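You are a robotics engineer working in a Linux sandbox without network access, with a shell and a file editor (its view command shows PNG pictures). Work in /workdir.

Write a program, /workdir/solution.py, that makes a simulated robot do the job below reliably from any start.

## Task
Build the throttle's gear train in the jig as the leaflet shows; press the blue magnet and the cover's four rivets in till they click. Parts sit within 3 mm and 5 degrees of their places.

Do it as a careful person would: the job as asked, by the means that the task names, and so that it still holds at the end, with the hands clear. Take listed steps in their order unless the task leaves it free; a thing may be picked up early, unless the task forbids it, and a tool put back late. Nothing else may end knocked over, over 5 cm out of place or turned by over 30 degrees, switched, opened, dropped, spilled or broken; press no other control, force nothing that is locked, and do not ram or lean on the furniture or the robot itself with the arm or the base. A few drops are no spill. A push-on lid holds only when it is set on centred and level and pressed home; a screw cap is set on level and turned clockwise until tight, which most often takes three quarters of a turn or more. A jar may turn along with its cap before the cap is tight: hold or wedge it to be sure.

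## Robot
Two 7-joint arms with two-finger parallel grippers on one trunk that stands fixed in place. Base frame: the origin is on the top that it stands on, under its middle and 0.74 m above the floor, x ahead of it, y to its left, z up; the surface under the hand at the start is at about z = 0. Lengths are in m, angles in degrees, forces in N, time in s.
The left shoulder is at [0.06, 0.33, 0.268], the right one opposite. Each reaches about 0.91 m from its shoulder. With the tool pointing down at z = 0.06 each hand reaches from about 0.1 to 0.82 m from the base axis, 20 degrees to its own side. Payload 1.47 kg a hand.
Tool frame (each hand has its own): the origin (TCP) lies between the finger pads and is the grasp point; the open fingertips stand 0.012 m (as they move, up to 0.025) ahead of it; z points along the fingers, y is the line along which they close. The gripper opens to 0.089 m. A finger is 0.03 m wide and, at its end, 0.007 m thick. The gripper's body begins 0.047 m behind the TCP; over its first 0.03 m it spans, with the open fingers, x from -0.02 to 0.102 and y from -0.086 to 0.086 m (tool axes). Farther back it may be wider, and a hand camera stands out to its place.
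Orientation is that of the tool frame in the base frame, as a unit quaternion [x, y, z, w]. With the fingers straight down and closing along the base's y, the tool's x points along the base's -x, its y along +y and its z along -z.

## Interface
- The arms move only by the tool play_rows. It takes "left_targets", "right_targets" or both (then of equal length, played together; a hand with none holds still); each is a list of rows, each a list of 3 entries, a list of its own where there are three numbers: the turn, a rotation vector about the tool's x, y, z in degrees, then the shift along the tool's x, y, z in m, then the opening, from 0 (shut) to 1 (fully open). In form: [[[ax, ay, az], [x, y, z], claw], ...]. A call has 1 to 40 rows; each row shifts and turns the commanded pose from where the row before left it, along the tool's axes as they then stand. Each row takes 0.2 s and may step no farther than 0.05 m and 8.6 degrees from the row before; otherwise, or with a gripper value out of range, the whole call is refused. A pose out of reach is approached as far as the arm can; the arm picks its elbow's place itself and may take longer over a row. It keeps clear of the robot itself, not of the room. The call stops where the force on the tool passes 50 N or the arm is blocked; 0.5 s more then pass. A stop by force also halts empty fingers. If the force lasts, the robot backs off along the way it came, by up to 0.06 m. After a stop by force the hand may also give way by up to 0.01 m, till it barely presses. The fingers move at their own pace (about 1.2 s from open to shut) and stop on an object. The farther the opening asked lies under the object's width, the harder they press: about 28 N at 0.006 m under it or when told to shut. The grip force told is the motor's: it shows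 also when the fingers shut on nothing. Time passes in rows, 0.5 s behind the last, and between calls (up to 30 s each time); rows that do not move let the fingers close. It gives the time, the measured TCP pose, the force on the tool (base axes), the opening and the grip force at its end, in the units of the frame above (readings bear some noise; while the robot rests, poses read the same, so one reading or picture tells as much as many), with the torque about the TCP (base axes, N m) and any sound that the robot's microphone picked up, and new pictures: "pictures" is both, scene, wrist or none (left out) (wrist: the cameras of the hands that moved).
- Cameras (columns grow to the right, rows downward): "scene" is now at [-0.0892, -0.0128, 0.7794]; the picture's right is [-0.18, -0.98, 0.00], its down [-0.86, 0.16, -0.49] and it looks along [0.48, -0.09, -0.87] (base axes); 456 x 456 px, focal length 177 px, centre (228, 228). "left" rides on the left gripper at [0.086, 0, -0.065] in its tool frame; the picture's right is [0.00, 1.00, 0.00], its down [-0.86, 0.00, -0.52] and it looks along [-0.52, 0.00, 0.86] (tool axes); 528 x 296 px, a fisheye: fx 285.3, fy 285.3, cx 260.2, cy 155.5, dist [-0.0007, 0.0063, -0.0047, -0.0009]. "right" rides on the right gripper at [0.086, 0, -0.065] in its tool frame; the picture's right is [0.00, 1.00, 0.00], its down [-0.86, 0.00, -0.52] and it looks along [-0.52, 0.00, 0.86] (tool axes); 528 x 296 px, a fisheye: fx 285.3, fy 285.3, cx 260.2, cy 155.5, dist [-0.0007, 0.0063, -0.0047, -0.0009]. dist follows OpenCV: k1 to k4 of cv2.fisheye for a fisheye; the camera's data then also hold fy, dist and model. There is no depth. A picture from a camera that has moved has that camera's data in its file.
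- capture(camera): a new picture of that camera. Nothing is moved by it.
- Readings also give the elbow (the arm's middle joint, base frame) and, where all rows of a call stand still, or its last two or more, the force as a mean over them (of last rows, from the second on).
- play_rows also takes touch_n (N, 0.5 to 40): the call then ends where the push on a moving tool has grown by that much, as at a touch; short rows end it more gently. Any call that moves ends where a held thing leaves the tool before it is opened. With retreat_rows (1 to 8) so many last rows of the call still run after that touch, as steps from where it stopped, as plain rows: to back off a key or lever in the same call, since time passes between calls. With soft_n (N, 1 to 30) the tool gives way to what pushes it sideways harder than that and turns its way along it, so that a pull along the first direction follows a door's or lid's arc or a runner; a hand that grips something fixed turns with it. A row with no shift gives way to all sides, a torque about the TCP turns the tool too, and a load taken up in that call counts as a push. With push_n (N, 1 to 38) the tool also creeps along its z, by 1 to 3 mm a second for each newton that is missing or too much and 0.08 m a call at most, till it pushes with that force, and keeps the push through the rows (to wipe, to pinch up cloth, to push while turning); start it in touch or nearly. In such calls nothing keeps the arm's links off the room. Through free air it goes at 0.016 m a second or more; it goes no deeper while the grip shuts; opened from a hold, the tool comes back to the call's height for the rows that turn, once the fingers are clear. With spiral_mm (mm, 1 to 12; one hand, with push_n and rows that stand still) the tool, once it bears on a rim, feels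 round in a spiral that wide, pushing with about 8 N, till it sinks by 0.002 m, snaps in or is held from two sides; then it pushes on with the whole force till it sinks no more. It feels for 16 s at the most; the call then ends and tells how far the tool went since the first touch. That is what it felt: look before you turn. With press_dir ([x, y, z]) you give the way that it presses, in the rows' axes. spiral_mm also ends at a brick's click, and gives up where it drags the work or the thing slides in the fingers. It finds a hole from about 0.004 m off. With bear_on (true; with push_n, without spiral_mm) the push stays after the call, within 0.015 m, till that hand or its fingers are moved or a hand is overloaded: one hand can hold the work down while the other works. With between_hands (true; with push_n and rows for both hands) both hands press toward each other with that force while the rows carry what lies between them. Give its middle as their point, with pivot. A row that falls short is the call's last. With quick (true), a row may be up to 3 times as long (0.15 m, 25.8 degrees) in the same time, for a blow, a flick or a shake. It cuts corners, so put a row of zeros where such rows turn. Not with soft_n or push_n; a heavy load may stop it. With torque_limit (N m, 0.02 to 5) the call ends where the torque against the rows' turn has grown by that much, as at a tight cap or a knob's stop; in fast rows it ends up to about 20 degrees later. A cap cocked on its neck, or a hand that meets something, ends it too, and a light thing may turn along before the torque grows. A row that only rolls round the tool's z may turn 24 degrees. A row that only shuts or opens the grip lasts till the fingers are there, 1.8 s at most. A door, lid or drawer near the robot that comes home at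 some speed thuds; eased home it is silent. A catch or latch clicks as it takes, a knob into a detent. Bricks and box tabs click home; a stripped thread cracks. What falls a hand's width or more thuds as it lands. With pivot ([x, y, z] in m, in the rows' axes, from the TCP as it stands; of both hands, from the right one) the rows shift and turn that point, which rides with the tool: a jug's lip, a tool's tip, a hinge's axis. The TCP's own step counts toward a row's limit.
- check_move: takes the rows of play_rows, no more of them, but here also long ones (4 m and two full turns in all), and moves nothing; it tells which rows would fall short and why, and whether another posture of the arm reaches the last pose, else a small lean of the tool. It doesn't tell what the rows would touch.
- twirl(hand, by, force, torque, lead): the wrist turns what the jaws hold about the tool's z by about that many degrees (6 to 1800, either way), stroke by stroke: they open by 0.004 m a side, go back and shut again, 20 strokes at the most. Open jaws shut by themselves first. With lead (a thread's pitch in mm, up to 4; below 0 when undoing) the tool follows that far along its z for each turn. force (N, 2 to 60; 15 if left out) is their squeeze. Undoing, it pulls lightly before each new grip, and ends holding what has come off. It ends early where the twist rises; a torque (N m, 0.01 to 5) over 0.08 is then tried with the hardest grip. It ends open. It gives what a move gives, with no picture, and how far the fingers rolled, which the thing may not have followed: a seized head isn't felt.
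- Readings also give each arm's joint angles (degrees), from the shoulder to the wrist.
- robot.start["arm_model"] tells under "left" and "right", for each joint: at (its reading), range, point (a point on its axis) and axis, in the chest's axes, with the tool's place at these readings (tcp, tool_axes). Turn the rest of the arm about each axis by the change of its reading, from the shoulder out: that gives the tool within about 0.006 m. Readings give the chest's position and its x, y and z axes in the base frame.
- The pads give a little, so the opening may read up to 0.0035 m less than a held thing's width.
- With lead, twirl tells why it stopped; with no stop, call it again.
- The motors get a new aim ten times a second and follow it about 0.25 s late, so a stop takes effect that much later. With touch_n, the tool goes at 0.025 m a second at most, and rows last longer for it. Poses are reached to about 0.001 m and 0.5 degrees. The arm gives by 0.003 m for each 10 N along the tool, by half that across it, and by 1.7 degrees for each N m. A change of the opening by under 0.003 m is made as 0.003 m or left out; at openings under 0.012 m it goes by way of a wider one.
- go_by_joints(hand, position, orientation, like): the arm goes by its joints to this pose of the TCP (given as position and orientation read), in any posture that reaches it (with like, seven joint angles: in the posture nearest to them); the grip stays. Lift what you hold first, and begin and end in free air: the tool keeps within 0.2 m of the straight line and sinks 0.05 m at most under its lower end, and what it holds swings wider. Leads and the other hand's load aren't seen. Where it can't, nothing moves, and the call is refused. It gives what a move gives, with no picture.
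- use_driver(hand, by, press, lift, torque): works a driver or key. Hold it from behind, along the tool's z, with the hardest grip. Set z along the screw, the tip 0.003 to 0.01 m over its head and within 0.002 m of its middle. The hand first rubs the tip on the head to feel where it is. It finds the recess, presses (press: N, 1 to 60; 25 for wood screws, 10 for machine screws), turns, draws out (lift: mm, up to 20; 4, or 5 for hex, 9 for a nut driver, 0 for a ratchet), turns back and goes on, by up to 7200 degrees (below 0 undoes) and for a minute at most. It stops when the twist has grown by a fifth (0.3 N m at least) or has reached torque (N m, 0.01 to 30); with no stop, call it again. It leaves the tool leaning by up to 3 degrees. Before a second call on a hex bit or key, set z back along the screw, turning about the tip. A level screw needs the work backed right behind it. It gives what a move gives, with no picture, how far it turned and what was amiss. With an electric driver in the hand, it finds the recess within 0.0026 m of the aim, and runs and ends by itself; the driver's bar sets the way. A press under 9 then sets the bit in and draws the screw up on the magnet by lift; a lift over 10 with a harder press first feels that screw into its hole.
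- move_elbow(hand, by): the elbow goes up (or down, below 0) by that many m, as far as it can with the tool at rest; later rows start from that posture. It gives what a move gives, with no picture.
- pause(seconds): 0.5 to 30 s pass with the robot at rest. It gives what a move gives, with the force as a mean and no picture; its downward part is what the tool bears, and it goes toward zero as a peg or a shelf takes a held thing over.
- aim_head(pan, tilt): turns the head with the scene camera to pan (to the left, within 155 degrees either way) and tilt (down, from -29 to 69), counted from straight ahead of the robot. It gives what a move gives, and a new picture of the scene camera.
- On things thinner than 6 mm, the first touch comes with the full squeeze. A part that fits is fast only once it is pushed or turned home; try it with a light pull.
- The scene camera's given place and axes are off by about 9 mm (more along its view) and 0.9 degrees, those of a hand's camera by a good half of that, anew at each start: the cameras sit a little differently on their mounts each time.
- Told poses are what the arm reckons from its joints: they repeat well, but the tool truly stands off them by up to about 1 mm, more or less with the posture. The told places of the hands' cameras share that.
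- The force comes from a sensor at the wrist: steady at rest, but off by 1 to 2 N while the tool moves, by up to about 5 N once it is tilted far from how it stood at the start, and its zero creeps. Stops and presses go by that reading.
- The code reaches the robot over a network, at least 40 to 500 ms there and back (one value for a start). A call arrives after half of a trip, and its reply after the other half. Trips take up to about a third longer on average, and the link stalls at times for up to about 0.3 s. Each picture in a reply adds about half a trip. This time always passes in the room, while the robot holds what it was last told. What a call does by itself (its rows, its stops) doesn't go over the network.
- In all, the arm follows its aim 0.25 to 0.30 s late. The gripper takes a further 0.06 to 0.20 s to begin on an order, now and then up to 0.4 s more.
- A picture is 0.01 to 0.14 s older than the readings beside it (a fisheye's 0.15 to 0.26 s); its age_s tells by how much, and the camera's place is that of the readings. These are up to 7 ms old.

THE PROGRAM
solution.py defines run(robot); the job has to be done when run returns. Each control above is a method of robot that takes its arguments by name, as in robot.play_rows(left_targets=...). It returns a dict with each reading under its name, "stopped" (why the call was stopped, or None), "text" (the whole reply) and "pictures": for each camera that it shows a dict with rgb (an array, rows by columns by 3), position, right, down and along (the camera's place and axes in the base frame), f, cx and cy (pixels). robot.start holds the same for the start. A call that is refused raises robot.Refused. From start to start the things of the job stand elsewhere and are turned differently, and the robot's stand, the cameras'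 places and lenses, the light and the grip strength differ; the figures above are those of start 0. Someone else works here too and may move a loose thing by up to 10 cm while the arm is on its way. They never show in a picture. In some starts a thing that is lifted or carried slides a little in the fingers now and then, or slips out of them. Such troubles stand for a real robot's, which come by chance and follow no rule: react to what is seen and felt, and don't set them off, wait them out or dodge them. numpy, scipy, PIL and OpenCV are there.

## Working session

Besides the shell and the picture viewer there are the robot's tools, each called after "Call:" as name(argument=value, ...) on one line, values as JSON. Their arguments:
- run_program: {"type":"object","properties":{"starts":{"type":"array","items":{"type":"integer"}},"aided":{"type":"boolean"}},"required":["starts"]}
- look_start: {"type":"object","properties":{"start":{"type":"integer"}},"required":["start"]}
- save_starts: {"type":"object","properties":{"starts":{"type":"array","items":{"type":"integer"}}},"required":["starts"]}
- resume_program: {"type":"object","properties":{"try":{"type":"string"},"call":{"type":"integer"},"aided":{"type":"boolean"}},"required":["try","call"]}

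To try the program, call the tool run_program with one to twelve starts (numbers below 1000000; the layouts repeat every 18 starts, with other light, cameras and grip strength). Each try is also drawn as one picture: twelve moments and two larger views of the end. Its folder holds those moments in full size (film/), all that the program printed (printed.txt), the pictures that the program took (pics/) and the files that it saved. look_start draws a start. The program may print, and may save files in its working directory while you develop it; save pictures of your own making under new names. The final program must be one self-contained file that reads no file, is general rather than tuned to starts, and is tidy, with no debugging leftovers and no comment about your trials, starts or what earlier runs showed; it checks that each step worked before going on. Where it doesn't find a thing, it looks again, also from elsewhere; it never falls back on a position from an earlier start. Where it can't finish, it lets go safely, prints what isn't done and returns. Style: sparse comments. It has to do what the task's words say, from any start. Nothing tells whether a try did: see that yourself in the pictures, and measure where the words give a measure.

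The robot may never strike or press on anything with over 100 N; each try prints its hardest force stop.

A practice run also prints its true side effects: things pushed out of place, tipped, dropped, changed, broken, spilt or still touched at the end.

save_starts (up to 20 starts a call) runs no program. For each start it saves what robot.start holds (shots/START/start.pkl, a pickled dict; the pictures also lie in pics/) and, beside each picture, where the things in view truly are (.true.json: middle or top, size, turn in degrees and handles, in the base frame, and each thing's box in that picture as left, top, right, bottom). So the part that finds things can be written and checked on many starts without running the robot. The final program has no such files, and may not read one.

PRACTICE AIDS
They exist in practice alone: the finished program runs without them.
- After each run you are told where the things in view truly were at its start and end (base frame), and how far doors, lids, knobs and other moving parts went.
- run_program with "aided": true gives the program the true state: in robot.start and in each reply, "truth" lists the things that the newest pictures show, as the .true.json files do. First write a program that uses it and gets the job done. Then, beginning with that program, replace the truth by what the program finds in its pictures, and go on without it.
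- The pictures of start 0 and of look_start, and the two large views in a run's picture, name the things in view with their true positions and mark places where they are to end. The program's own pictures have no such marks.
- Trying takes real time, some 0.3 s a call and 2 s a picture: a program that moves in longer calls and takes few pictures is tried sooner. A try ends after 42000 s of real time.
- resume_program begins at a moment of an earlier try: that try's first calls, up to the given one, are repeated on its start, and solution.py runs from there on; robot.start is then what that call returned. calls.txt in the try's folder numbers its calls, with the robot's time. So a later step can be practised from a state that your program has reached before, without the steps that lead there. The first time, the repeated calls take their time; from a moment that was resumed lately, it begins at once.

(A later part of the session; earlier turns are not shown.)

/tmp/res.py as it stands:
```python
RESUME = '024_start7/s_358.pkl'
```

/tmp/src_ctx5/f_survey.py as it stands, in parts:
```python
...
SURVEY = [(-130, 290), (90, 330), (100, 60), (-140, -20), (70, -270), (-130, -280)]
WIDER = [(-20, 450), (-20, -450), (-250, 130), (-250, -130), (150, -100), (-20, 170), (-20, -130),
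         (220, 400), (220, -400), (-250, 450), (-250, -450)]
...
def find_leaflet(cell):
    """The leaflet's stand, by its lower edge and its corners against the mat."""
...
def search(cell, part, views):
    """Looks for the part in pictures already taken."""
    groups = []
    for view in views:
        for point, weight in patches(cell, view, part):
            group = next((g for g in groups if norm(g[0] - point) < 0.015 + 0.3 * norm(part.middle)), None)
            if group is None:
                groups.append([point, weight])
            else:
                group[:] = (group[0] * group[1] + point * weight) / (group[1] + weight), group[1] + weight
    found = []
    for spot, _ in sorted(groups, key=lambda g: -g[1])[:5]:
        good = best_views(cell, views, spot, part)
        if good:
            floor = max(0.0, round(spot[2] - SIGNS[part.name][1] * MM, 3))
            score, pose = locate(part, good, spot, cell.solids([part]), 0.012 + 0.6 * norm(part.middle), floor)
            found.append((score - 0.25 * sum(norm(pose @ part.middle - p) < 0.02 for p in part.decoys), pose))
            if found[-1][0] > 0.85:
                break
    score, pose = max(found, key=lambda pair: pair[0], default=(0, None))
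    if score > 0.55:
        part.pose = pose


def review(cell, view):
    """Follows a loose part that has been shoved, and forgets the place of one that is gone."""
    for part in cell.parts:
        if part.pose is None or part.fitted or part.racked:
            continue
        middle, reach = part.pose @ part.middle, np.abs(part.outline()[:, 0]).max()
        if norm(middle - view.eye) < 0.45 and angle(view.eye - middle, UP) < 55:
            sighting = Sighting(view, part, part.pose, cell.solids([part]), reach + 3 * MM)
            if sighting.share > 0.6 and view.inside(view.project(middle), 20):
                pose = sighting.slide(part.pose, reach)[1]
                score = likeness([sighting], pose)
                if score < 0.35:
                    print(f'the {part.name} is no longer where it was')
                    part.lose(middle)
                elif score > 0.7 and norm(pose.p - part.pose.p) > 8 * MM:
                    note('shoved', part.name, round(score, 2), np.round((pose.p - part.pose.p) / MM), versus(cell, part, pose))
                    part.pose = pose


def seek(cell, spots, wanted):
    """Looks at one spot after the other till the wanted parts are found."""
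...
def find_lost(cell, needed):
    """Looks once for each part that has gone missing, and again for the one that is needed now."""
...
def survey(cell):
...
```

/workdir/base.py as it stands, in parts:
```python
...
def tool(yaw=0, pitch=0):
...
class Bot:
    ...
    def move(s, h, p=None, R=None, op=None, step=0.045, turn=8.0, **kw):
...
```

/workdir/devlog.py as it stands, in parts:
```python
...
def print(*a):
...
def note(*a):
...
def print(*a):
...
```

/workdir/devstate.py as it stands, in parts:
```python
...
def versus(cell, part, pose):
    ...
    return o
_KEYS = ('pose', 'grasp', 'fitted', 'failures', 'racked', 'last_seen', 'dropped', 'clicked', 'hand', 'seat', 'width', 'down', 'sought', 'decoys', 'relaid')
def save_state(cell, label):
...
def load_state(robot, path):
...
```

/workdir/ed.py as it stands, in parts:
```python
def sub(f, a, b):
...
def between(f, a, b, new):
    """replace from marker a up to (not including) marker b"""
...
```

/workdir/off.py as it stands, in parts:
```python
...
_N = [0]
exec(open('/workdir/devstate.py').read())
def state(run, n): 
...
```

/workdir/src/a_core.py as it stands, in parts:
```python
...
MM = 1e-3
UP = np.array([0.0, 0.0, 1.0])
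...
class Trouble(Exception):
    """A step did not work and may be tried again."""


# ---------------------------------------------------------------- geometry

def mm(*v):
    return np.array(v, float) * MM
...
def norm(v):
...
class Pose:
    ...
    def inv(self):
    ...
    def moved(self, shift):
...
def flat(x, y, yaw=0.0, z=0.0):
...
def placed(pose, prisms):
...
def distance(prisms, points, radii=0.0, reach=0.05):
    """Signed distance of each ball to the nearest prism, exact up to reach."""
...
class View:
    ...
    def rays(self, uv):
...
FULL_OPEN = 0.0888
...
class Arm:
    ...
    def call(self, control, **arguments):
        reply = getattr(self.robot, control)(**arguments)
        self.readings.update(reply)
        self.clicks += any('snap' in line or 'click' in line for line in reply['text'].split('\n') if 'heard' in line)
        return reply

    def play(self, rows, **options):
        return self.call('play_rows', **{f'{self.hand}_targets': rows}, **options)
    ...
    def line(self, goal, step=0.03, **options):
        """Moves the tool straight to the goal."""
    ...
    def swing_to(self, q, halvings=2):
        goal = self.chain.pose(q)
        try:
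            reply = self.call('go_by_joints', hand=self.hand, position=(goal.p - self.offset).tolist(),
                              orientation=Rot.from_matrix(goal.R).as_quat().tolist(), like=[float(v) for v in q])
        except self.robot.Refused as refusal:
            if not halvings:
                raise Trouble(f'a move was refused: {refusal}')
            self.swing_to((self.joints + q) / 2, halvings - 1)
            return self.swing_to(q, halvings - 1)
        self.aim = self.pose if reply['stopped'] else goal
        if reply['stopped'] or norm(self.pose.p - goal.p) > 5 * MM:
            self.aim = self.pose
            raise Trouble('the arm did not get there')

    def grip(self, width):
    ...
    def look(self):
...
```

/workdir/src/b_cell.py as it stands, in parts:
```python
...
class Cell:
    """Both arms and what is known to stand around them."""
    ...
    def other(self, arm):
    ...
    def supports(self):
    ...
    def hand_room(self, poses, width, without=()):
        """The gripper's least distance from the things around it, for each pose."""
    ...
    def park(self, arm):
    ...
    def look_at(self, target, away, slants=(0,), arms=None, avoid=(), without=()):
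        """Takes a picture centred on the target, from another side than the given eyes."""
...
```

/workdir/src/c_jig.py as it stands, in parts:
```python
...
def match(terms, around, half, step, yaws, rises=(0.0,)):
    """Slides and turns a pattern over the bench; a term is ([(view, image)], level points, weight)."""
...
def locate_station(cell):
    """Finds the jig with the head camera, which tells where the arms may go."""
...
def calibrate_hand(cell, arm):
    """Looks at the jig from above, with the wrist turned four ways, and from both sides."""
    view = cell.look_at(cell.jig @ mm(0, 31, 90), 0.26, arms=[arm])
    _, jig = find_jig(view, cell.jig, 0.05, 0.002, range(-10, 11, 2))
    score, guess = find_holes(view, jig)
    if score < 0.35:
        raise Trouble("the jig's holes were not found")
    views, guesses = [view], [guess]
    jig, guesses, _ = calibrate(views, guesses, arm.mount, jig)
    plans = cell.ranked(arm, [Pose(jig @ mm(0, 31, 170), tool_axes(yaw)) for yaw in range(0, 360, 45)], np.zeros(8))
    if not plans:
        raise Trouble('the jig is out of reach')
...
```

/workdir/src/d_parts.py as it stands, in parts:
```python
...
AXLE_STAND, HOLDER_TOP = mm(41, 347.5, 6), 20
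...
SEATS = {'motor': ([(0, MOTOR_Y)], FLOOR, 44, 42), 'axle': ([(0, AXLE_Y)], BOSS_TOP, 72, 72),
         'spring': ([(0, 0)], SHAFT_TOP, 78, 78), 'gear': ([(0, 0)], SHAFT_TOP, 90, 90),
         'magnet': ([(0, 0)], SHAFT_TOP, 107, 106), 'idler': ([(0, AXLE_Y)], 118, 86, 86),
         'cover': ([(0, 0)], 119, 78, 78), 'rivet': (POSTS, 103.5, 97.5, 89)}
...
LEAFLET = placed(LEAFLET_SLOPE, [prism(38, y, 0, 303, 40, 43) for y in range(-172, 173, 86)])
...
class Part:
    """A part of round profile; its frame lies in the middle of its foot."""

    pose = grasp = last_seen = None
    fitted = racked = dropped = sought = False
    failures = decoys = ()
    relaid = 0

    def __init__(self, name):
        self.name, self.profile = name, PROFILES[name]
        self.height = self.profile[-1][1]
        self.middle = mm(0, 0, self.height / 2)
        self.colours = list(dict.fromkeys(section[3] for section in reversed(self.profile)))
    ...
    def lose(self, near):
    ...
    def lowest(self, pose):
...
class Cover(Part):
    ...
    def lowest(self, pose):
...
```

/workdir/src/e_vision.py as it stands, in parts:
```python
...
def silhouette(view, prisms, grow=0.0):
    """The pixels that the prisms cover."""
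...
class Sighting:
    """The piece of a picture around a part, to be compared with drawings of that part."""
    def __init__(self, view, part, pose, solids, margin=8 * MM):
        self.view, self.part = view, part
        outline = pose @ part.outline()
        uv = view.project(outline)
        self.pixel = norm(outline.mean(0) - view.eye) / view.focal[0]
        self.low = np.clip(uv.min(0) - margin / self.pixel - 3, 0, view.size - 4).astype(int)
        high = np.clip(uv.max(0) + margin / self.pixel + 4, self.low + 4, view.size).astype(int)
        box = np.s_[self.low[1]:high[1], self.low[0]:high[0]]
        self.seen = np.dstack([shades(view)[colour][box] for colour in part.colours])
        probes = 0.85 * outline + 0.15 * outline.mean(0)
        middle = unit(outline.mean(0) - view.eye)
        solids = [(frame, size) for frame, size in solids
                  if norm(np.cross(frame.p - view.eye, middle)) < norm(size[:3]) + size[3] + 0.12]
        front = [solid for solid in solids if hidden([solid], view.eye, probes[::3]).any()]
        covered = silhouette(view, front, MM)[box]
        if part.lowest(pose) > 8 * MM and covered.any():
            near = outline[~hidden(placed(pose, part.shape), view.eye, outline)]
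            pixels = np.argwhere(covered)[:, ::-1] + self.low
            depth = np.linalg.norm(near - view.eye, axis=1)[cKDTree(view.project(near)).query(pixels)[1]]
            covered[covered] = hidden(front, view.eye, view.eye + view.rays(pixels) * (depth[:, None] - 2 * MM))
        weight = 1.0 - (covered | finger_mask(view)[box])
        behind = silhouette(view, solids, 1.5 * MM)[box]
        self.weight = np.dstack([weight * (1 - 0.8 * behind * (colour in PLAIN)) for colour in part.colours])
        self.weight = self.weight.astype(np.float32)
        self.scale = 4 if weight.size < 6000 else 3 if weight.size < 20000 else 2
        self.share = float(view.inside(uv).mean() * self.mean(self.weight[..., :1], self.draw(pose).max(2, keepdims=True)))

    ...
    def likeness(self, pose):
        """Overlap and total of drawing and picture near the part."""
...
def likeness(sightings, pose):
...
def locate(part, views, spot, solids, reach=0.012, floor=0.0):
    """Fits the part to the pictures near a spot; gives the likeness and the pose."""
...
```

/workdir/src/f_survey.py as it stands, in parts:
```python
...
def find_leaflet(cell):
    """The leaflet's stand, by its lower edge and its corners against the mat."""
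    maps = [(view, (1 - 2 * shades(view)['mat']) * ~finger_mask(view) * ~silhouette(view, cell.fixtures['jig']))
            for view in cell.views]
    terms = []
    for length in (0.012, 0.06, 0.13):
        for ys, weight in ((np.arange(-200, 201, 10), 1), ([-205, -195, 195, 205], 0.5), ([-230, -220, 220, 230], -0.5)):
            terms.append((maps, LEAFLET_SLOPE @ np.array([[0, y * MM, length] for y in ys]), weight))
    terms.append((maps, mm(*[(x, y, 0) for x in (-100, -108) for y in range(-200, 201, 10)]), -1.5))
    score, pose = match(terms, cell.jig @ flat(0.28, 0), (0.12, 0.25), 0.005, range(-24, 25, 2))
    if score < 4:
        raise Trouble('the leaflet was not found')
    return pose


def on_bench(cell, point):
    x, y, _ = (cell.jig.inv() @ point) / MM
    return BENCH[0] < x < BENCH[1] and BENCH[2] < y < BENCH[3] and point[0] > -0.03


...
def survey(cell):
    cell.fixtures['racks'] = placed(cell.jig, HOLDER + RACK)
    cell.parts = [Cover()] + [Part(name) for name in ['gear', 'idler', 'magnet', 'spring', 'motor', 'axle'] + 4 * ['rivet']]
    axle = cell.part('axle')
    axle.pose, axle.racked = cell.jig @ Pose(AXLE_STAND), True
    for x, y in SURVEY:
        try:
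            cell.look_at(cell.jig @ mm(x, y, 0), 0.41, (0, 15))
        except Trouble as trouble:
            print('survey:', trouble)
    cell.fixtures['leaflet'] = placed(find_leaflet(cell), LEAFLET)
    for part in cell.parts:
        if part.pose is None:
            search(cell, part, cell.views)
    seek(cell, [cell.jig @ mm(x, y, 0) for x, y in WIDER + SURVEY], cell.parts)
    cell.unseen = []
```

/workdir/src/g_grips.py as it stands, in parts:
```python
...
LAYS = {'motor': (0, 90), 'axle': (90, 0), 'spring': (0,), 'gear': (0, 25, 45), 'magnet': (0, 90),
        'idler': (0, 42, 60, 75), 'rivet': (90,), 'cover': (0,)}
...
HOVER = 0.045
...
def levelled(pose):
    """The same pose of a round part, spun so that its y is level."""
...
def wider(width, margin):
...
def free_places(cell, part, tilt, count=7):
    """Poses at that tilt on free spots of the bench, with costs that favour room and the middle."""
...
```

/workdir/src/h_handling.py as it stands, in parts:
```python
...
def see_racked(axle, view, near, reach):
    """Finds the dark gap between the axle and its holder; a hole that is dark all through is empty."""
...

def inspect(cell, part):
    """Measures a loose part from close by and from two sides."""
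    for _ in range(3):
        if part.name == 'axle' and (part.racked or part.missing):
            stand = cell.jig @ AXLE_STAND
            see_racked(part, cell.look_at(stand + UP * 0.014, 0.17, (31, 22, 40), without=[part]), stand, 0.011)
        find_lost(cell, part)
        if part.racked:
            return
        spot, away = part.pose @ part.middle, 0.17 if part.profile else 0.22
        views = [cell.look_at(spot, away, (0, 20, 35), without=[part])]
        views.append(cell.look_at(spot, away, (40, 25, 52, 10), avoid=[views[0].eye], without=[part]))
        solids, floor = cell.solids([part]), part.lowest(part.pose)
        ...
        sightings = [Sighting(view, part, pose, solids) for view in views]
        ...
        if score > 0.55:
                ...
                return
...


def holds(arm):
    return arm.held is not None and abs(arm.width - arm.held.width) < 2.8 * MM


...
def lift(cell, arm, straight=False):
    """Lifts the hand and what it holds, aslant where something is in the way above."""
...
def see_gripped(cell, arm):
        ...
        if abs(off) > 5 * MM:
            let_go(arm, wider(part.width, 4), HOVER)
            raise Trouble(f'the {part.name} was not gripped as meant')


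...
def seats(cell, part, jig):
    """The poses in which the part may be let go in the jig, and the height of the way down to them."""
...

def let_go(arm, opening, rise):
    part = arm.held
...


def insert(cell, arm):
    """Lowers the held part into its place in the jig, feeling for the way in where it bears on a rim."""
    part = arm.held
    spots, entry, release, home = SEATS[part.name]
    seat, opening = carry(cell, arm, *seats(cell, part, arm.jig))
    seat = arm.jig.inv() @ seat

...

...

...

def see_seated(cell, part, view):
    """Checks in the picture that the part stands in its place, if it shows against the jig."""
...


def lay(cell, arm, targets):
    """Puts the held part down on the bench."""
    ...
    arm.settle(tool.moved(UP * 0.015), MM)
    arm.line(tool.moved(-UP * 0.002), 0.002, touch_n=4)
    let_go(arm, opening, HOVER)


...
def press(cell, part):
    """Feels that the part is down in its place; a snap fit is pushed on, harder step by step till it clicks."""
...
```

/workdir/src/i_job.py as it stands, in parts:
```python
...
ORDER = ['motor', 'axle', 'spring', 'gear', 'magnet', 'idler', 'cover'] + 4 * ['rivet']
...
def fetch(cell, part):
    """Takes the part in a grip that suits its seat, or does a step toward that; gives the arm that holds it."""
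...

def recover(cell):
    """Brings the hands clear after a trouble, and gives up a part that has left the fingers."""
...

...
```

```bash
cd /workdir && python3 - <<'EOF'
from ed import *
between('src/a_core.py',"    for z, hx in ((-55, 13)","    return np.array(balls) * MM",
'''    for z, hx in ((-55, 13), (-68, 16), (-85, 20), (-105, 24), (-125, 27), (-145, 29)):
        balls += [(x, y, z, 11) for x in (-hx, 0, hx) for y in np.linspace(-45, 45, 7)]
    balls += [(x, y, z, 13) for x, z in ((84, -72), (97, -66), (103, -80), (90, -86)) for y in (-5, 5)]
    balls += [(x, 0, -120 + 0.66 * (x - 37), 11) for x in (45, 60, 75)]
    balls += [(x, y, -51, 6.5) for x in (-17, 17) for y in np.linspace(-48, 48, 13)]
    balls += [(x, y, z, 7) for x in (-51, -43, -35) for y in (-12.5, -4, 4, 12.5) for z in (-84, -94, -104, -115)]
    balls += [(0, 0, z, 44) for z in (-175, -205, -235, -262)] + [(0, y, -165, 14) for y in (-50, 50)]
''')
EOF
cat ed.py; sed -n '/^def hand_balls/,/^class Chain/p' src/a_core.py; (python3 t22.py 0 1 2 3 4 5 6 7 8 > /tmp/after_a.txt 2>&1 &  python3 t22.py 9 10 11 12 13 14 15 16 17 > /tmp/after_b.txt 2>&1; wait); cat /tmp/after_a.txt /tmp/after_b.txt | cut -c1-250
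```

```text
def sub(f, a, b):
    f='/workdir/src/'+f if '/' not in f else f
    s=open(f).read(); assert s.count(a)==1, (f, a, s.count(a)); open(f,'w').write(s.replace(a,b))
def between(f, a, b, new):
    """replace from marker a up to (not including) marker b"""
    f='/workdir/src/'+f if '/' not in f else f
    s=open(f).read(); assert s.count(a)==1, (f, a, s.count(a)); i=s.index(a); j=s.index(b, i+1) if b else len(s)
    open(f,'w').write(s[:i]+new+s[j:])
def hand_balls(width):
    """Balls (x, y, z, radius) that stand for the gripper, in the tool frame."""
    w, tip = width / MM / 2, tip_reach(width) / MM
    knee = np.array([np.interp(2 * w, [0, 35, 89], v) for v in ([48, 62, 80], [-44, -49, -67])])
    balls = []
    for s in (-1, 1):
        for x in np.linspace(-13.5, 13.5, 9):
            balls += [(x, s * (w + y), tip - z, 1.5) for y in (1.5, 5) for z in (1.5, 5, 8.5)]
        for x in np.linspace(-12, 12, 5):
            balls += [(x, s * (w + y), tip - z, 3) for y in (3, 9.5) for z in (13, 19, 25, 31, 37)]
        root = np.array([w + 9, tip - 42])
        for f in np.linspace(0, 1, 6):
            y, z = root + f * (knee - root)
            balls += [(0, s * y, z, 8)] + [(x, s * ((w + 6) * (1 - f) + 18 * f), root[1] - f * 25, 7) for x in (-8, 8)]
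        balls += [(0, s * (knee[0] + 50) / 2, (knee[1] - 85) / 2, 8)]
    for z, hx in ((-55, 13), (-68, 16), (-85, 20), (-105, 24), (-125, 27), (-145, 29)):
        balls += [(x, y, z, 11) for x in (-hx, 0, hx) for y in np.linspace(-45, 45, 7)]
    balls += [(x, y, z, 13) for x, z in ((84, -72), (97, -66), (103, -80), (90, -86)) for y in (-5, 5)]
    balls += [(x, 0, -120 + 0.66 * (x - 37), 11) for x in (45, 60, 75)]
    balls += [(x, y, -51, 6.5) for x in (-17, 17) for y in np.linspace(-48, 48, 13)]
    balls += [(x, y, z, 7) for x in (-51, -43, -35) for y in (-12.5, -4, 4, 12.5) for z in (-84, -94, -104, -115)]
    balls += [(0, 0, z, 44) for z in (-175, -205, -235, -262)] + [(0, y, -165, 14) for y in (-50, 50)]
    return np.array(balls) * MM


class Chain:
0 mot:r0=2.1 axl:l0=0.6 spr:l0=3.2 gea:r0=2.8 mag:l0=1.3 idl:l0=2.0 cov:r0=0.6 riv:r6=12.7<48,14s>/relay r(14, 6)=7.1 riv:l6=12.9<48,12s>/relay r(14, 6)=6.6 riv:r4=5.8 riv:l3=5.7
1 mot:r0=2.6 axl:l0=0.9 spr:NONE(under)<0,15s>[-37. 171.   6.]/relay NONE gea:r0=1.4 mag:l0=3.5 idl:r0=1.4 cov:r0=0.9 riv:NONE<48,9s>/relay r(14, 7)=7.9 riv:l6=14.6<48,10s>/relay l(14, 6)=7.7 riv:NONE<48,10s>/relay r(14, 7)=7.2 riv:r2=6.0
2 mot:l0=2.3 axl:l0=0.6 spr:r0=3.7 gea:l0=0.9 mag:r0=1.0 idl:l0=0.9 cov:r0=0.8 riv:l3=7.2 riv:l4=15.7<48,15s>/relay r(26, 6)=13.2 riv:l3=7.1 riv:l3=10.0<48,13s>/relay l(14, 3)=11.7
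3 mot:l0=1.9 axl:l0=0.5 spr:l2=5.0 gea:l0=0.8 mag:l0=1.4 idl:l0=1.3 cov:l0=1.3 riv:l6=11.8<48,12s>/relay l(14, 6)=6.7 riv:l6=14.0<48,12s>/relay r(14, 6)=7.4 riv:r3=5.5 riv:r4=8.4
4 mot:l0=1.9 axl:l0=0.4 spr:l0=3.5 gea:l0=2.1(under) mag:l0=0.9 idl:l0=0.7 cov:l0=1.1 riv:l4=6.2 riv:l4=6.6 riv:NONE<48,14s>/relay r(6, 10)=15.8 riv:NONE<48,18s>/relay r(28, 7)=14.1
5 mot:l0=1.9 axl:l0=0.6 spr:l2=5.6 gea:r0=1.3 mag:r0=0.7 idl:l0=1.4 cov:r0=0.5 riv:l4=8.4 riv:r2=5.8 riv:l3=6.5 riv:r4=6.9
6 mot:l0=2.1 axl:l0=0.5 spr:l0=3.3 gea:r0=3.0 mag:l3=5.9 idl:r0=1.5 cov:r0=0.7 riv:l4=7.3 riv:r3=5.3 riv:l3=6.0 riv:l2=5.6
7 mot:l0=2.3 axl:r0=1.7 spr:r0=3.8 gea:l3=6.6 mag:r0=1.9 idl:r1=3.6 cov:r0=0.9 riv:r4=6.3 riv:NONE<48,14s>/relay r(14, 7)=8.6 riv:NONE<0,38s>[-73.  15.   7.]/relay NONE riv:r3=5.8
8 mot:r0=3.0 axl:l1=1.9 spr:l0=3.2 gea:l2=4.7 mag:l0=1.1 idl:r0=3.2 cov:l0=1.8 riv:l6=11.5<48,14s>/relay l(14, 6)=7.0 riv:r4=7.5 riv:r4=9.3<48,16s>/relay r(14, 6)=6.0 riv:r2=8.1
9 mot:l0=2.0 axl:l0=0.6 spr:r1=3.8 gea:r0=0.9 mag:r0=0.8 idl:r0=1.4 cov:r0=0.9 riv:l4=6.7 riv:l4=6.4 riv:r6=12.8<48,15s>/relay r(14, 6)=7.2 riv:l3=5.8
10 mot:l0=2.2 axl:r0=1.8 spr:r0=2.9 gea:l3=5.9 mag:r0=1.2 idl:r0=3.5 cov:r0=0.5 riv:l4=6.6 riv:NONE<48,12s>/relay r(14, 8)=8.5 riv:l4=6.9 riv:NONE<48,15s>/relay r(14, 6)=5.8
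11 mot:l0=1.8 axl:l0=0.7 spr:l0=3.1 gea:r4=8.6<48,3s>/relay r(19, 4)=9.2 mag:l0=0.9 idl:l2=3.8 cov:r2=4.8 riv:NONE<48,15s>/relay r(6, 6)=13.4 riv:r4=6.1 riv:r3=6.2 riv:NONE<48,17s>/relay r(14, 4)=6.1
12 mot:r0=2.4 axl:r0=1.7 spr:r0=3.3 gea:r2=4.3 mag:l2=4.5 idl:l2=3.9 cov:r0=1.0 riv:NONE<48,13s>/relay r(14, 7)=8.6 riv:NONE<48,11s>/relay l(14, 6)=9.5 riv:r3=5.9 riv:NONE<48,12s>/relay l(28, 7)=17.2
13 mot:l0=1.9 axl:l0=0.5 spr:l1=3.6 gea:NONE(under)<48,3s>/relay l(56, 1)=11.0 mag:l0=1.4 idl:l0=1.0 cov:l0=0.8 riv:NONE<48,11s>/relay r(6, 6)=14.8 riv:r2=5.2 riv:l6=12.5<48,10s>/relay l(14, 6)=6.8 riv:NONE<48,14s>/relay r(14, 8)=8.4
14 mot:r0=2.1 axl:l0=0.9 spr:l0=3.3 gea:l0=1.3 mag:r1=2.6 idl:r0=1.7 cov:r0=0.4 riv:NONE<48,10s>/relay l(28, 6)=16.2 riv:l4=6.1 riv:r4=9.0<48,10s>/relay r(14, 7)=6.5 riv:r2=5.8
15 mot:r0=3.1 axl:l0=0.4 spr:l0=3.7 gea:l0=0.7 mag:l0=1.0 idl:l0=0.7 cov:l0=0.8 riv:NONE<48,11s>/relay l(14, 8)=7.9 riv:r3=5.5 riv:NONE<48,9s>/relay r(14, 8)=9.4 riv:l6=12.9<48,12s>/relay l(14, 6)=6.5
16 mot:NONE<48,6s>/relay l(29, 2)=2.8 axl:l0=0.5 spr:l0=3.0 gea:l0=1.0 mag:l1=3.0 idl:r4=12.3<48,4s>/relay l(40, 3)=11.7 cov:l0=0.8 riv:l4=7.7 riv:l3=6.0 riv:r4=7.3 riv:l4=8.1
17 mot:NONE<48,6s>/relay l(29, 2)=3.5 axl:l0=0.7 spr:l1=4.6 gea:l2=4.0 mag:l2=4.3 idl:l0=0.8 cov:l0=1.0 riv:l4=6.3 riv:NONE<48,12s>/relay l(14, 7)=9.0 riv:NONE<48,12s>/relay l(14, 6)=7.0 riv:NONE<48,10s>/relay r(14, 8)=11.6
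```

```bash
cd /workdir && python3 - <<'EOF'
from ed import *
# room background counts little for plain colours
sub('e_vision.py',"""        behind = silhouette(view, solids, 1.5 * MM)[box]
""","""        behind = silhouette(view, solids, 1.5 * MM)[box] | (view.rays(np.mgrid[box][::-1].transpose(1, 2, 0))[..., 2] > -0.3)
""")
# search gives its best match
sub('f_survey.py','''    """Looks for the part in pictures already taken."""''','''    """The part's best match in pictures already taken, as (likeness, pose)."""''')
sub('f_survey.py','''    score, pose = max(found, key=lambda pair: pair[0], default=(0, None))
    if score > 0.55:
        part.pose = pose
''','''    return max(found, key=lambda pair: pair[0], default=(0, None))


def search_all(cell):
    for part in cell.parts:
        if part.missing:
            score, pose = search(cell, part, cell.views)
            if score > 0.55:
                part.pose = pose
''')
sub('f_survey.py','''        for part in cell.parts:
            if part.missing:
                search(cell, part, cell.views)
    for part in wanted:''','''        search_all(cell)
    for part in wanted:''')
sub('f_survey.py','''    for part in cell.parts:
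        if part.pose is None:
            search(cell, part, cell.views)
''','''    search_all(cell)
''')
between('h_handling.py','def inspect(cell, part):','def holds(arm):','''def measure(cell, part, views):
    """Fits the part to close pictures, at its place or else where it shows; gives the worse likeness and the pose."""
    spot, floor, solids = part.pose @ part.middle, part.lowest(part.pose), cell.solids([part])
    raised = floor > 8 * MM and distance(cell.supports(), spot[None])[0] < 0.03
    score, pose = locate(part, views, spot, solids, floor=floor * raised)
    if score < 0.87:
        score, pose = max((score, pose), search(cell, part, views), key=lambda pair: pair[0])
    sightings = [Sighting(view, part, pose, solids) for view in views]
    return min([score] + [likeness([s], pose) for s in sightings if s.share > 0.4]), pose


def inspect(cell, part):
    """Measures a loose part from close by and from two sides."""
    for _ in range(4):
        if part.name == 'axle' and (part.racked or part.missing):
            stand = cell.jig @ AXLE_STAND
            see_racked(part, cell.look_at(stand + UP * 0.014, 0.17, (31, 22, 40), without=[part]), stand, 0.011)
        find_lost(cell, part)
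        if part.racked:
            return
        spot, away = part.pose @ part.middle, 0.17 if part.profile else 0.22
        views = [cell.look_at(spot, away, (0, 20, 35), without=[part])]
        views.append(cell.look_at(spot, away, (40, 25, 52, 10), avoid=[views[0].eye], without=[part]))
        score, pose = measure(cell, part, views)
        note('inspect', part.name, round(score, 2), versus(cell, part, pose))
        if score > 0.55:
            part.pose = levelled(pose) if part.profile else pose
            review(cell, views[-1])
            unsought = any(other.missing and not other.sought for other in cell.parts)
            if not unsought and norm(pose @ part.middle - spot) < 0.02:
                return
        else:
            part.lose(spot)
            part.decoys += (spot,)
    raise Trouble(f'the {part.name} could not be measured')


''')
sub('h_handling.py',"            let_go(arm, wider(part.width, 4), HOVER)\n","            let_go(cell, arm, wider(part.width, 4), straight=False)\n")
between('h_handling.py','def let_go(arm, opening, rise):','def insert(cell, arm):','''def let_go(cell, arm, opening, straight=True):
    part = arm.held
    part.pose, part.grasp, arm.held = arm.pose @ part.grasp, None, None
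    arm.grip(opening)
    lift(cell, arm, straight)


''')
sub('h_handling.py',"    arm.line(tool.moved(-UP * 0.002), 0.002, touch_n=4)\n    let_go(arm, opening, HOVER)","    arm.line(tool.moved(-UP * 0.002), 0.002, touch_n=4)\n    let_go(cell, arm, opening)")
EOF
grep -n "slip\|left the\|leaves" runs/023_start8/log.txt runs/023_start11/log.txt | cut -c1-420; grep -n -B3 -A12 "not between" runs/030_start43/log.txt | cut -c1-260
```

```text
runs/023_start8/log.txt:56:49 t88.3 c22 r120 r swing_to<follow<travel<carry   p [250.8, 206.9, 160.5] F [-0.6, 0.0, -0.2] w 20.9 g 0.0 J[ 34  29  43  99 -22  61  30] stopped (right hand): the held thing left the tool; the commanded pose is now the measured one
runs/023_start11/log.txt:94:79 t130.6 c22 r166 l line<take<fetch<fit_part 5  p [301.0, 447.1, 106.5] F [0.1, 0.2, 0.1] w 0.0 g 21.6  stopped in row 5 (left hand): the held thing left the tool; the commanded pose is now the measured one
449-333 t667.9 c72 r727 r line<settle<take<lay_anew 1  p [335.8, -136.5, 64.9] F [0.0, -0.2, 0.0] w 25.8 g 0.1  
450-334 t670.6 c72 r729 r line<take<lay_anew<fetch 9 {'touch_n': 6} p [335.4, -136.4, 29.6] F [0.1, 0.1, 0.0] w 25.8 g 0.0  
451-335 t672.1 c72 r730 r grip<take<lay_anew<fetch 1  p [335.5, -136.4, 29.7] F [0.1, 0.1, 0.0] w 6.1 g 0.1  
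452:# rivet: the rivet is not between the fingers
453-336 t673.6 c72 r731 r grip<recover<fit_part<run 1  p [335.5, -136.3, 29.7] F [0.0, 0.1, -0.1] w 17.9 g 0.1  
454-337 t675.5 c72 r733 r line<recover<fit_part<run 5  p [335.7, -136.4, 75.0] F [-0.1, -0.3, 0.0] w 17.9 g 0.1  
455-# STATE 337 rivet
456-338 t678.2 c72 r735 r swing_to<follow<travel<look_at   p [312.8, -152.5, 280.2] F [0.1, 0.2, -0.1] w 17.9 g 0.2 J[ 34 -62   2 164  -1  47   7] 
457-339 t678.2 c73 r736 r look<look<look_at<seek   p [312.8, -152.5, 280.2] F [0.1, 0.2, -0.1] w 17.9 g None  taken
458-340 t681.6 c73 r738 r swing_to<follow<travel<look_at   p [333.6, -214.7, 86.1] F [-0.2, 0.0, 0.1] w 17.9 g 0.0 J[ 26 -22   1 167 -18  31  71] 
459-341 t681.6 c73 r739 r look<look<look_at<inspect   p [333.6, -214.7, 86.1] F [-0.2, 0.0, 0.1] w 17.9 g None  taken
460-342 t685.6 c73 r742 r swing_to<follow<travel<look_at   p [352.7, -208.7, 86.6] F [-0.3, 0.1, -0.2] w 17.9 g 0.0 J[ 28  -9  -3 152  -8  45 -28] 
461-343 t685.6 c73 r743 r look<look<look_at<inspect   p [352.7, -208.7, 86.6] F [-0.3, 0.1, -0.2] w 17.9 g None  taken
462-# inspect rivet 0.94 err [-0.   0.1 -0. ] tilt 90/90 yaw -159/-69.0
463-# relay rivet right (14, 6) 6.4 48 [0.2  0.15 0.01] 90
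464-344 t697.7 c84 r762 r grip<take<lay_anew<fetch 1  p [352.6, -208.8, 86.5] F [-0.2, 0.1, 0.0] w 25.8 g 0.1  
```

```bash
cd /workdir && python3 - <<'EOF'
from ed import *
sub('a_core.py','''    """A step did not work and may be tried again."""
''','''    """A step did not work and may be tried again."""


class Refusal(Trouble):
    """The robot would not make a move."""
''')
sub('a_core.py','''        reply = getattr(self.robot, control)(**arguments)
        self.readings.update(reply)
''','''        try:
            reply = getattr(self.robot, control)(**arguments)
        except self.robot.Refused as refusal:
            raise Refusal(f'a move was refused: {refusal}')
        self.readings.update(reply)
''')
sub('a_core.py','''        except self.robot.Refused as refusal:
            if not halvings:
                raise Trouble(f'a move was refused: {refusal}')
''','''        except Refusal:
            if not halvings:
                raise
''')
sub('d_parts.py',"    fitted = racked = dropped = sought = False","    fitted = racked = clicked = sought = False")
sub('d_parts.py',"    pose = grasp = last_seen = None","    pose = grasp = last_seen = seat = hand = width = down = None")
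sub('c_jig.py',"    view = cell.look_at(cell.jig @ mm(0, 31, 90), 0.26, arms=[arm])\n",
"    arm.mount[:] = 0\n    earlier = [view.eye for view in cell.views if view.mount is arm.mount]\n    view = cell.look_at(cell.jig @ mm(0, 31, 90), 0.26, (0, 20) if earlier else (0,), [arm], earlier[-3:])\n")
between('f_survey.py',"    score, pose = match(terms, cell.jig @ flat(0.28, 0)","def on_bench","""    return match(terms, cell.jig @ flat(0.28, 0), (0.12, 0.25), 0.005, range(-24, 25, 2))


""")
between('f_survey.py',"    for x, y in SURVEY:\n        try:","    search_all(cell)\n    seek(cell, [cell.jig @ mm(x, y, 0) for x, y in WIDER","""    for spots in (SURVEY, WIDER):
        for x, y in spots:
            try:
                cell.look_at(cell.jig @ mm(x, y, 0), 0.41, (0, 15))
            except Trouble as trouble:
                print('survey:', trouble)
        score, leaflet = find_leaflet(cell)
        if score > 4:
            break
    else:
        raise Trouble('the leaflet was not found')
    cell.fixtures['leaflet'] = placed(leaflet, LEAFLET)
""")
between('h_handling.py',"    let_go(arm, opening, HOVER)\n    part.seat","def see_seated","""    let_go(cell, arm, opening)
    set_in(arm, part, jig, seat)
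    part.clicked = cell.clicks > clicks
    see_seated(cell, part, cell.look(arm))


def set_in(arm, part, jig, seat):
    \"\"\"Takes the part to be in that seat, which is then checked by touch.\"\"\"
    spots, _, release, home = SEATS[part.name]
    part.seat = min(spots, key=lambda spot: norm(mm(*spot) - seat.p[:2]))
    part.pose = jig @ seat.moved(mm(0, 0, home - release))
    part.hand, part.fitted, part.clicked = arm.hand, True, False


""")
sub('h_handling.py',"    spots, entry, release, home = SEATS[part.name]\n    seat, opening = carry","    _, entry, release, home = SEATS[part.name]\n    seat, opening = carry")
between('i_job.py',"def recover(cell):",None,'''def recover(cell, wanted=None):
    """Brings the hands clear after a trouble, and gives up a part that has left the fingers."""
    for arm in cell.arms.values():
        arm.aim = arm.pose
        if arm.held and not holds(arm):
            part, arm.held = arm.held, None
            last = arm.pose @ part.grasp
            part.lose(last @ part.middle)
            for seat, _ in seats(cell, part, arm.jig)[0] if part is wanted else ():
                if norm((seat.p - last.p)[:2]) < 6 * MM:
                    set_in(arm, part, arm.jig, arm.jig.inv() @ seat)
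            arm.grip(min(FULL_OPEN, arm.width + 0.012))
        if arm.held or cell.hand_room([arm.pose], arm.width)[0] < 0.02:
            lift(cell, arm, straight=arm.held is not None)


def empty_hands(cell):
    for arm in cell.arms.values():
        if arm.held:
            lay(cell, arm, [(pose, cost + 20 * k) for k, tilt in enumerate(LAYS[arm.held.name])
                            for pose, cost in free_places(cell, arm.held, tilt)])


def fit_part(cell, name):
    part, troubled = cell.part(name), False
    for _ in range(14):
        try:
            if troubled:
                recover(cell, part)
                empty_hands(cell)
            troubled = False
            save_state(cell, name)
            if not part.fitted:
                arm = fetch(cell, part)
                if arm:
                    insert(cell, arm)
            if part.fitted:
                return press(cell, part)
        except Trouble as trouble:
            print(f'{name}: {trouble}')
            troubled = True
    raise Trouble(f'the {name} could not be fitted')


def prepare(cell):
    locate_station(cell)
    for arm in cell.arms.values():
        for left in (2, 1, 0):
            try:
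                calibrate_hand(cell, arm)
                break
            except Trouble as trouble:
                print(f'{arm.hand} hand: {trouble}')
                if not left:
                    raise
                recover(cell)
    survey(cell)


def withdraw(cell):
    """Puts down what is still held and takes both hands out of the way."""
    steps = [recover, empty_hands] + [lambda cell, arm=arm: cell.park(arm) for arm in cell.arms.values()]
    for step in 2 * steps if cell.jig else ():
        try:
            step(cell)
        except Trouble as trouble:
            print('withdrawing:', trouble)


def run(robot):
    cell, to_do = Cell(robot), list(ORDER)
    try:
        prepare(cell)
        while to_do:
            fit_part(cell, to_do[0])
            to_do.pop(0)
        print('The gear train is built; the magnet and all four rivets clicked.')
    except Trouble as trouble:
        print(f'Stopped, as {trouble}. Not fitted: {", ".join(to_do)}.')
    finally:
        withdraw(cell)
''')
sub('/workdir/devstate.py',"'last_seen', 'dropped', ","'last_seen', ")
EOF
sed -n '/^def insert/,/^def see_seated/p' src/h_handling.py; cat > devresume.py <<'EOF'
def run(robot):
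    cell = load_state(robot, '/workdir/runs/' + RESUME)
    done = [p.name for p in cell.parts if p.fitted]
    for name in ORDER[len(done):][:globals().get('ONLY', 99)]:
        fit_part(cell, name)
    withdraw(cell)
EOF
./dev.sh; python3 t29.py idler 030; python3 t29.py motor 030;  python3 t29.py cover 030
```

```text
def insert(cell, arm):
    """Lowers the held part into its place in the jig, feeling for the way in where it bears on a rim."""
    part = arm.held
    _, entry, release, home = SEATS[part.name]
    seat, opening = carry(cell, arm, *seats(cell, part, arm.jig))
    seat = arm.jig.inv() @ seat

    def tool_at(height):
        return jig @ seat.moved(mm(0, 0, height - release)) @ part.grasp.inv()

    def foot():
        return (jig.inv() @ (arm.pose @ part.grasp.p))[2] / MM

    for _ in range(2):
        view = cell.look(arm)
        jig = see_jig(cell, arm, view) if part.name != 'rivet' else arm.jig
        see_held(cell, arm, view)
        arm.settle(tool_at(entry + 12))
        if part.name != 'axle' and not arm.line(tool_at(entry + 4), 0.004, touch_n=4)['stopped']:
            arm.settle(tool_at(entry + 4))
        clicks = cell.clicks
        arm.line(tool_at(release if release > home + 1 else home - 6), 0.0015, touch_n=4)
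        note('down', part.name, np.round((jig.inv() @ (arm.pose @ part.grasp.p) - seat.p) / MM, 1))
        for _ in range(2):
            check_hold(arm)
            before = foot()
            if before > release + 2:
                arm.play([arm.row()] * 3, push_n=8, spiral_mm=5, press_dir=(arm.pose.R.T @ -UP).tolist())
                arm.aim = arm.pose
                note('spiral', part.name, np.round((jig.inv() @ (arm.pose @ part.grasp.p) - seat.p) / MM, 1))
            if entry - 5 > before > foot() - 1 > before - 2:
                break
        cell.look(arm); note('in', 'TRUE', slid(cell, arm))
        check_hold(arm)
        if foot() < max(release + 2.5, entry - 5):
            break
        arm.line(arm.aim.moved(UP * (entry + 14 - foot()) * MM), 0.005)
    else:
        raise Trouble(f'the {part.name} did not go in')
    let_go(cell, arm, opening)
    set_in(arm, part, jig, seat)
    part.clicked = cell.clicks > clicks
    see_seated(cell, part, cell.look(arm))


def set_in(arm, part, jig, seat):
    """Takes the part to be in that seat, which is then checked by touch."""
    spots, _, release, home = SEATS[part.name]
    part.seat = min(spots, key=lambda spot: norm(mm(*spot) - seat.p[:2]))
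    part.pose = jig @ seat.moved(mm(0, 0, home - release))
    part.hand, part.fitted, part.clicked = arm.hand, True, False


def see_seated(cell, part, view):
030_start36 I 0.98 0.4 42/42 | ho 0.97 1.2 | I 0.98 2.2 42/42 | ho 0.96 4.6 | I 0.98 2.3 42/42 | ho 0.98 2.1 | gr 0.83 4.0 | he 0.82 0.9
030_start38 I 0.98 1.2 0/0 | ho 0.97 0.2 | gr 0.90 0.4 | he 0.86 -1.1
030_start40 I 0.97 1.5 0/0 | ho 0.96 -0.6 | gr 0.96 -0.5 | he 0.96 -1.4 | I 0.98 1.6 0/0 | ho 0.99 -2.2 | gr 0.95 -1.7 | he 0.89 -1.9
030_start43 I 0.98 0.7 0/0 | ho 0.99 -0.9 | I 0.98 0.9 0/0 | ho 0.98 -1.6 | gr 0.97 -0.9 | he 0.87 0.1
030_start47 I 0.98 1.0 0/0 | ho 0.96 -0.9 | gr 0.91 5.3 | he 0.91 0.9
030_start36 I 0.78 0.5 0/0 | ho 0.78 -0.2 | gr 0.70 0.7 | he 0.73 0.7
030_start38 I 0.80 1.4 0/0 | ho 0.71 0.5 | gr 0.65 0.8 | he 0.59 -1.0
030_start40 I 0.72 0.3 0/0 | ho 0.82 0.0 | gr 0.75 -0.8 | he 0.66 -1.4
030_start43 I 0.79 0.9 0/0 | ho 0.81 -0.1 | gr 0.65 0.9 | he 0.48 -3.1
030_start44 I 0.79 1.2 0/0 | ho 0.75 0.8 | gr 0.58 0.7 | he 0.68 1.0
030_start47 I 0.75 0.6 0/0 | ho 0.81 -0.5 | gr 0.72 -0.3 | he 0.78 0.3
030_start36 I 0.96 1.1 0/0 | ho 0.97 0.3 | gr 0.98 0.4 | he 0.97 -0.0
030_start38 I 0.97 1.4 0/0 | ho 0.96 -0.8 | gr 0.98 0.3 | he 0.97 1.0
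030_start40 I 0.96 0.5 0/0 | ho 0.86 -28.1 | I 0.96 1.4 0/0 | ho 0.98 -0.4 | I 0.96 1.2 0/0 | ho 0.98 -0.2 | gr 0.98 -1.0 | he 0.96 -0.7
030_start43 I 0.95 1.1 0/0 | ho 0.97 0.4 | gr 0.98 0.7 | he 0.97 0.4
030_start47 I 0.97 0.7 0/0 | ho 0.97 -0.4 | gr 0.98 -0.2 | he 0.98 0.6
```

Call:
run_program(starts=[44,19,21,23,24,27], aided=true)

```text
start 44: the program ran to its end; ended at 975 s after 478 calls; force stops 0; side effects: none; picture: runs/031_start44/film.png
truly, at the start (base frame, m): drive motor middle [0.253, 0.206, 0.032], turned 175.0 degrees; idler axle middle [0.3, 0.395, 0.029], turned -90.0 degrees; coil spring middle [0.388, 0.26, 0.006], turned 99.0 degrees; throttle gear middle [0.169, 0.272, 0.008], turned 138.0 degrees; idler gear middle [0.141, 0.146, 0.014], turned -136.0 degrees; gear cover middle [0.278, -0.255, 0.035], turned 75.0 degrees; magnet rotor middle [0.417, 0.196, 0.007], turned 120.0 degrees; push rivet middle [0.25, -0.078, 0.007], turned -111.0 degrees; push rivet middle [0.404, -0.194, 0.007], turned 105.0 degrees; push rivet middle [0.25, -0.142, 0.007], turned -76.0 degrees; push rivet middle [0.38, -0.09, 0.007], turned -42.0 degrees; gear train leaflet middle [0.56, 0.03, 0.133], turned -85.0 degrees
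truly, at the end (base frame, m): gear cover middle [0.26, 0.072, 0.113], turned -90.0 degrees; push rivet middle [0.303, 0.109, 0.102], turned -2.0 degrees; push rivet middle [0.208, 0.047, 0.102], turned -144.0 degrees; push rivet middle [0.312, 0.047, 0.102], turned -29.0 degrees
The gear train is built; the magnet and all four rivets clicked.

start 19: the program ran to its end; ended at 1204 s after 607 calls; force stops 0; side effects: none; picture: runs/031_start19/film.png
truly, at the start (base frame, m): drive motor middle [0.23, 0.006, 0.032], turned 37.0 degrees; idler axle middle [0.35, 0.245, 0.029], turned -90.0 degrees; throttle gear middle [0.185, 0.085, 0.008], turned 38.0 degrees; idler gear middle [0.274, 0.064, 0.014], turned -43.0 degrees; gear cover middle [0.395, -0.279, 0.035], turned -31.0 degrees; magnet rotor middle [0.226, -0.123, 0.007], turned -19.0 degrees; push rivet middle [0.304, -0.422, 0.007], turned -35.0 degrees; push rivet middle [0.112, -0.095, 0.007], turned 82.0 degrees; push rivet middle [0.277, -0.507, 0.007], turned 177.0 degrees; push rivet middle [0.136, 0.015, 0.007], turned 13.0 degrees; gear train leaflet middle [0.621, -0.003, 0.133], turned -92.0 degrees
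truly, at the end (base frame, m): gear cover middle [0.31, -0.077, 0.113], turned -90.0 degrees; push rivet middle [0.258, -0.103, 0.102], turned 142.0 degrees; push rivet middle [0.353, -0.041, 0.102], turned 15.0 degrees; push rivet middle [0.267, -0.041, 0.102], turned 149.0 degrees; push rivet middle [0.362, -0.103, 0.102], turned 28.0 degrees
magnet: no free way for the arm
rivet: no free way for the arm
The gear train is built; the magnet and all four rivets clicked.

start 21: the program ran to its end; ended at 812 s after 466 calls; force stops 0; side effects: none; picture: runs/031_start21/film.png
truly, at the start (base frame, m): drive motor middle [0.431, 0.276, 0.032], turned 83.0 degrees; idler axle middle [0.35, 0.395, 0.029], turned -90.0 degrees; coil spring middle [0.157, 0.23, 0.006], turned -123.0 degrees; throttle gear middle [0.403, 0.496, 0.008], turned 136.0 degrees; idler gear middle [0.296, 0.227, 0.014], turned 8.0 degrees; gear cover middle [0.349, -0.274, 0.035], turned 1.0 degrees; magnet rotor middle [0.24, -0.02, 0.007], turned 71.0 degrees; push rivet middle [0.442, 0.059, 0.007], turned 145.0 degrees; push rivet middle [0.388, -0.039, 0.007], turned -20.0 degrees; push rivet middle [0.459, 0.0, 0.007], turned 53.0 degrees; push rivet middle [0.176, -0.034, 0.007], turned -1.0 degrees; gear train leaflet middle [0.607, 0.072, 0.133], turned -89.0 degrees
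truly, at the end (base frame, m): gear cover middle [0.31, 0.072, 0.113], turned -90.0 degrees; push rivet middle [0.267, 0.109, 0.102], turned 179.0 degrees; push rivet middle [0.353, 0.109, 0.102], turned -21.0 degrees; push rivet middle [0.258, 0.047, 0.102], turned -158.0 degrees; push rivet middle [0.362, 0.047, 0.102], turned -33.0 degrees
The gear train is built; the magnet and all four rivets clicked.

start 23: the program ran to its end; ended at 717 s after 442 calls; force stops 0; side effects: none; picture: runs/031_start23/film.png
truly, at the start (base frame, m): drive motor middle [0.474, 0.349, 0.032], turned 99.0 degrees; idler axle middle [0.4, 0.295, 0.029], turned -90.0 degrees; coil spring middle [0.173, 0.272, 0.006], turned -110.0 degrees; throttle gear middle [0.163, 0.052, 0.008], turned -32.0 degrees; idler gear middle [0.24, 0.138, 0.014], turned 104.0 degrees; gear cover middle [0.407, -0.385, 0.035], turned 166.0 degrees; magnet rotor middle [0.415, -0.257, 0.007], turned -52.0 degrees; push rivet middle [0.473, -0.123, 0.007], turned 64.0 degrees; push rivet middle [0.223, -0.021, 0.007], turned 77.0 degrees; push rivet middle [0.39, -0.167, 0.007], turned 113.0 degrees; push rivet middle [0.464, -0.204, 0.007], turned -33.0 degrees; gear train leaflet middle [0.605, 0.067, 0.133], turned -88.0 degrees
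truly, at the end (base frame, m): gear cover middle [0.36, -0.027, 0.113], turned -90.0 degrees; push rivet middle [0.317, 0.009, 0.102], turned 178.0 degrees; push rivet middle [0.403, 0.009, 0.102], turned 15.0 degrees; push rivet middle [0.412, -0.053, 0.102], turned 29.0 degrees; push rivet middle [0.308, -0.053, 0.102], turned 91.0 degrees
The gear train is built; the magnet and all four rivets clicked.

start 24: the program ran to its end; ended at 732 s after 461 calls; force stops 0; side effects: none; picture: runs/031_start24/film.png
truly, at the start (base frame, m): drive motor middle [0.304, 0.415, 0.032], turned 172.0 degrees; idler axle middle [0.4, 0.345, 0.029], turned -90.0 degrees; coil spring middle [0.321, 0.266, 0.006], turned -63.0 degrees; throttle gear middle [0.231, 0.226, 0.008], turned 176.0 degrees; idler gear middle [0.184, 0.094, 0.014], turned -130.0 degrees; gear cover middle [0.397, -0.183, 0.035], turned -70.0 degrees; magnet rotor middle [0.35, 0.127, 0.007], turned -92.0 degrees; push rivet middle [0.389, 0.177, 0.007], turned 165.0 degrees; push rivet middle [0.24, -0.348, 0.007], turned -145.0 degrees; push rivet middle [0.246, 0.027, 0.007], turned 30.0 degrees; push rivet middle [0.328, -0.296, 0.007], turned -129.0 degrees; gear train leaflet middle [0.641, 0.115, 0.133], turned -101.0 degrees
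truly, at the end (base frame, m): gear cover middle [0.36, 0.022, 0.113], turned -90.0 degrees; push rivet middle [0.317, 0.059, 0.104], turned 177.0 degrees; push rivet middle [0.412, -0.003, 0.102], turned -53.0 degrees; push rivet middle [0.308, -0.003, 0.102], turned -146.0 degrees
motor: the motor is not between the fingers
spring: the hand is caught under something
rivet: the rivet cannot be reached to press it
rivet: the rivet cannot be reached to press it
Stopped, as the rivet could not be fitted. Not fitted: rivet.

start 27: the program ran to its end; ended at 783 s after 478 calls; force stops 0; side effects: none; picture: runs/031_start27/film.png
truly, at the start (base frame, m): drive motor middle [0.303, 0.151, 0.032], turned -127.0 degrees; idler axle middle [0.4, 0.295, 0.029], turned -90.0 degrees; coil spring middle [0.257, 0.3, 0.006], turned 132.0 degrees; throttle gear middle [0.492, 0.134, 0.008], turned 74.0 degrees; idler gear middle [0.193, 0.0, 0.014], turned 38.0 degrees; gear cover middle [0.447, -0.34, 0.035], turned 20.0 degrees; magnet rotor middle [0.452, 0.014, 0.007], turned 109.0 degrees; push rivet middle [0.283, 0.1, 0.007], turned 134.0 degrees; push rivet middle [0.481, -0.155, 0.007], turned -105.0 degrees; push rivet middle [0.379, -0.168, 0.007], turned 18.0 degrees; push rivet middle [0.187, -0.059, 0.007], turned -143.0 degrees; gear train leaflet middle [0.669, -0.084, 0.133], turned -86.0 degrees
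truly, at the end (base frame, m): gear cover middle [0.36, -0.027, 0.113], turned -90.0 degrees; push rivet middle [0.412, -0.053, 0.102], turned 14.0 degrees; push rivet middle [0.308, -0.053, 0.102], turned -151.0 degrees; push rivet middle [0.403, 0.009, 0.102], turned -91.0 degrees; push rivet middle [0.317, 0.009, 0.102], turned -148.0 degrees
rivet: the rivet is no longer where it was
The gear train is built; the magnet and all four rivets clicked.
```

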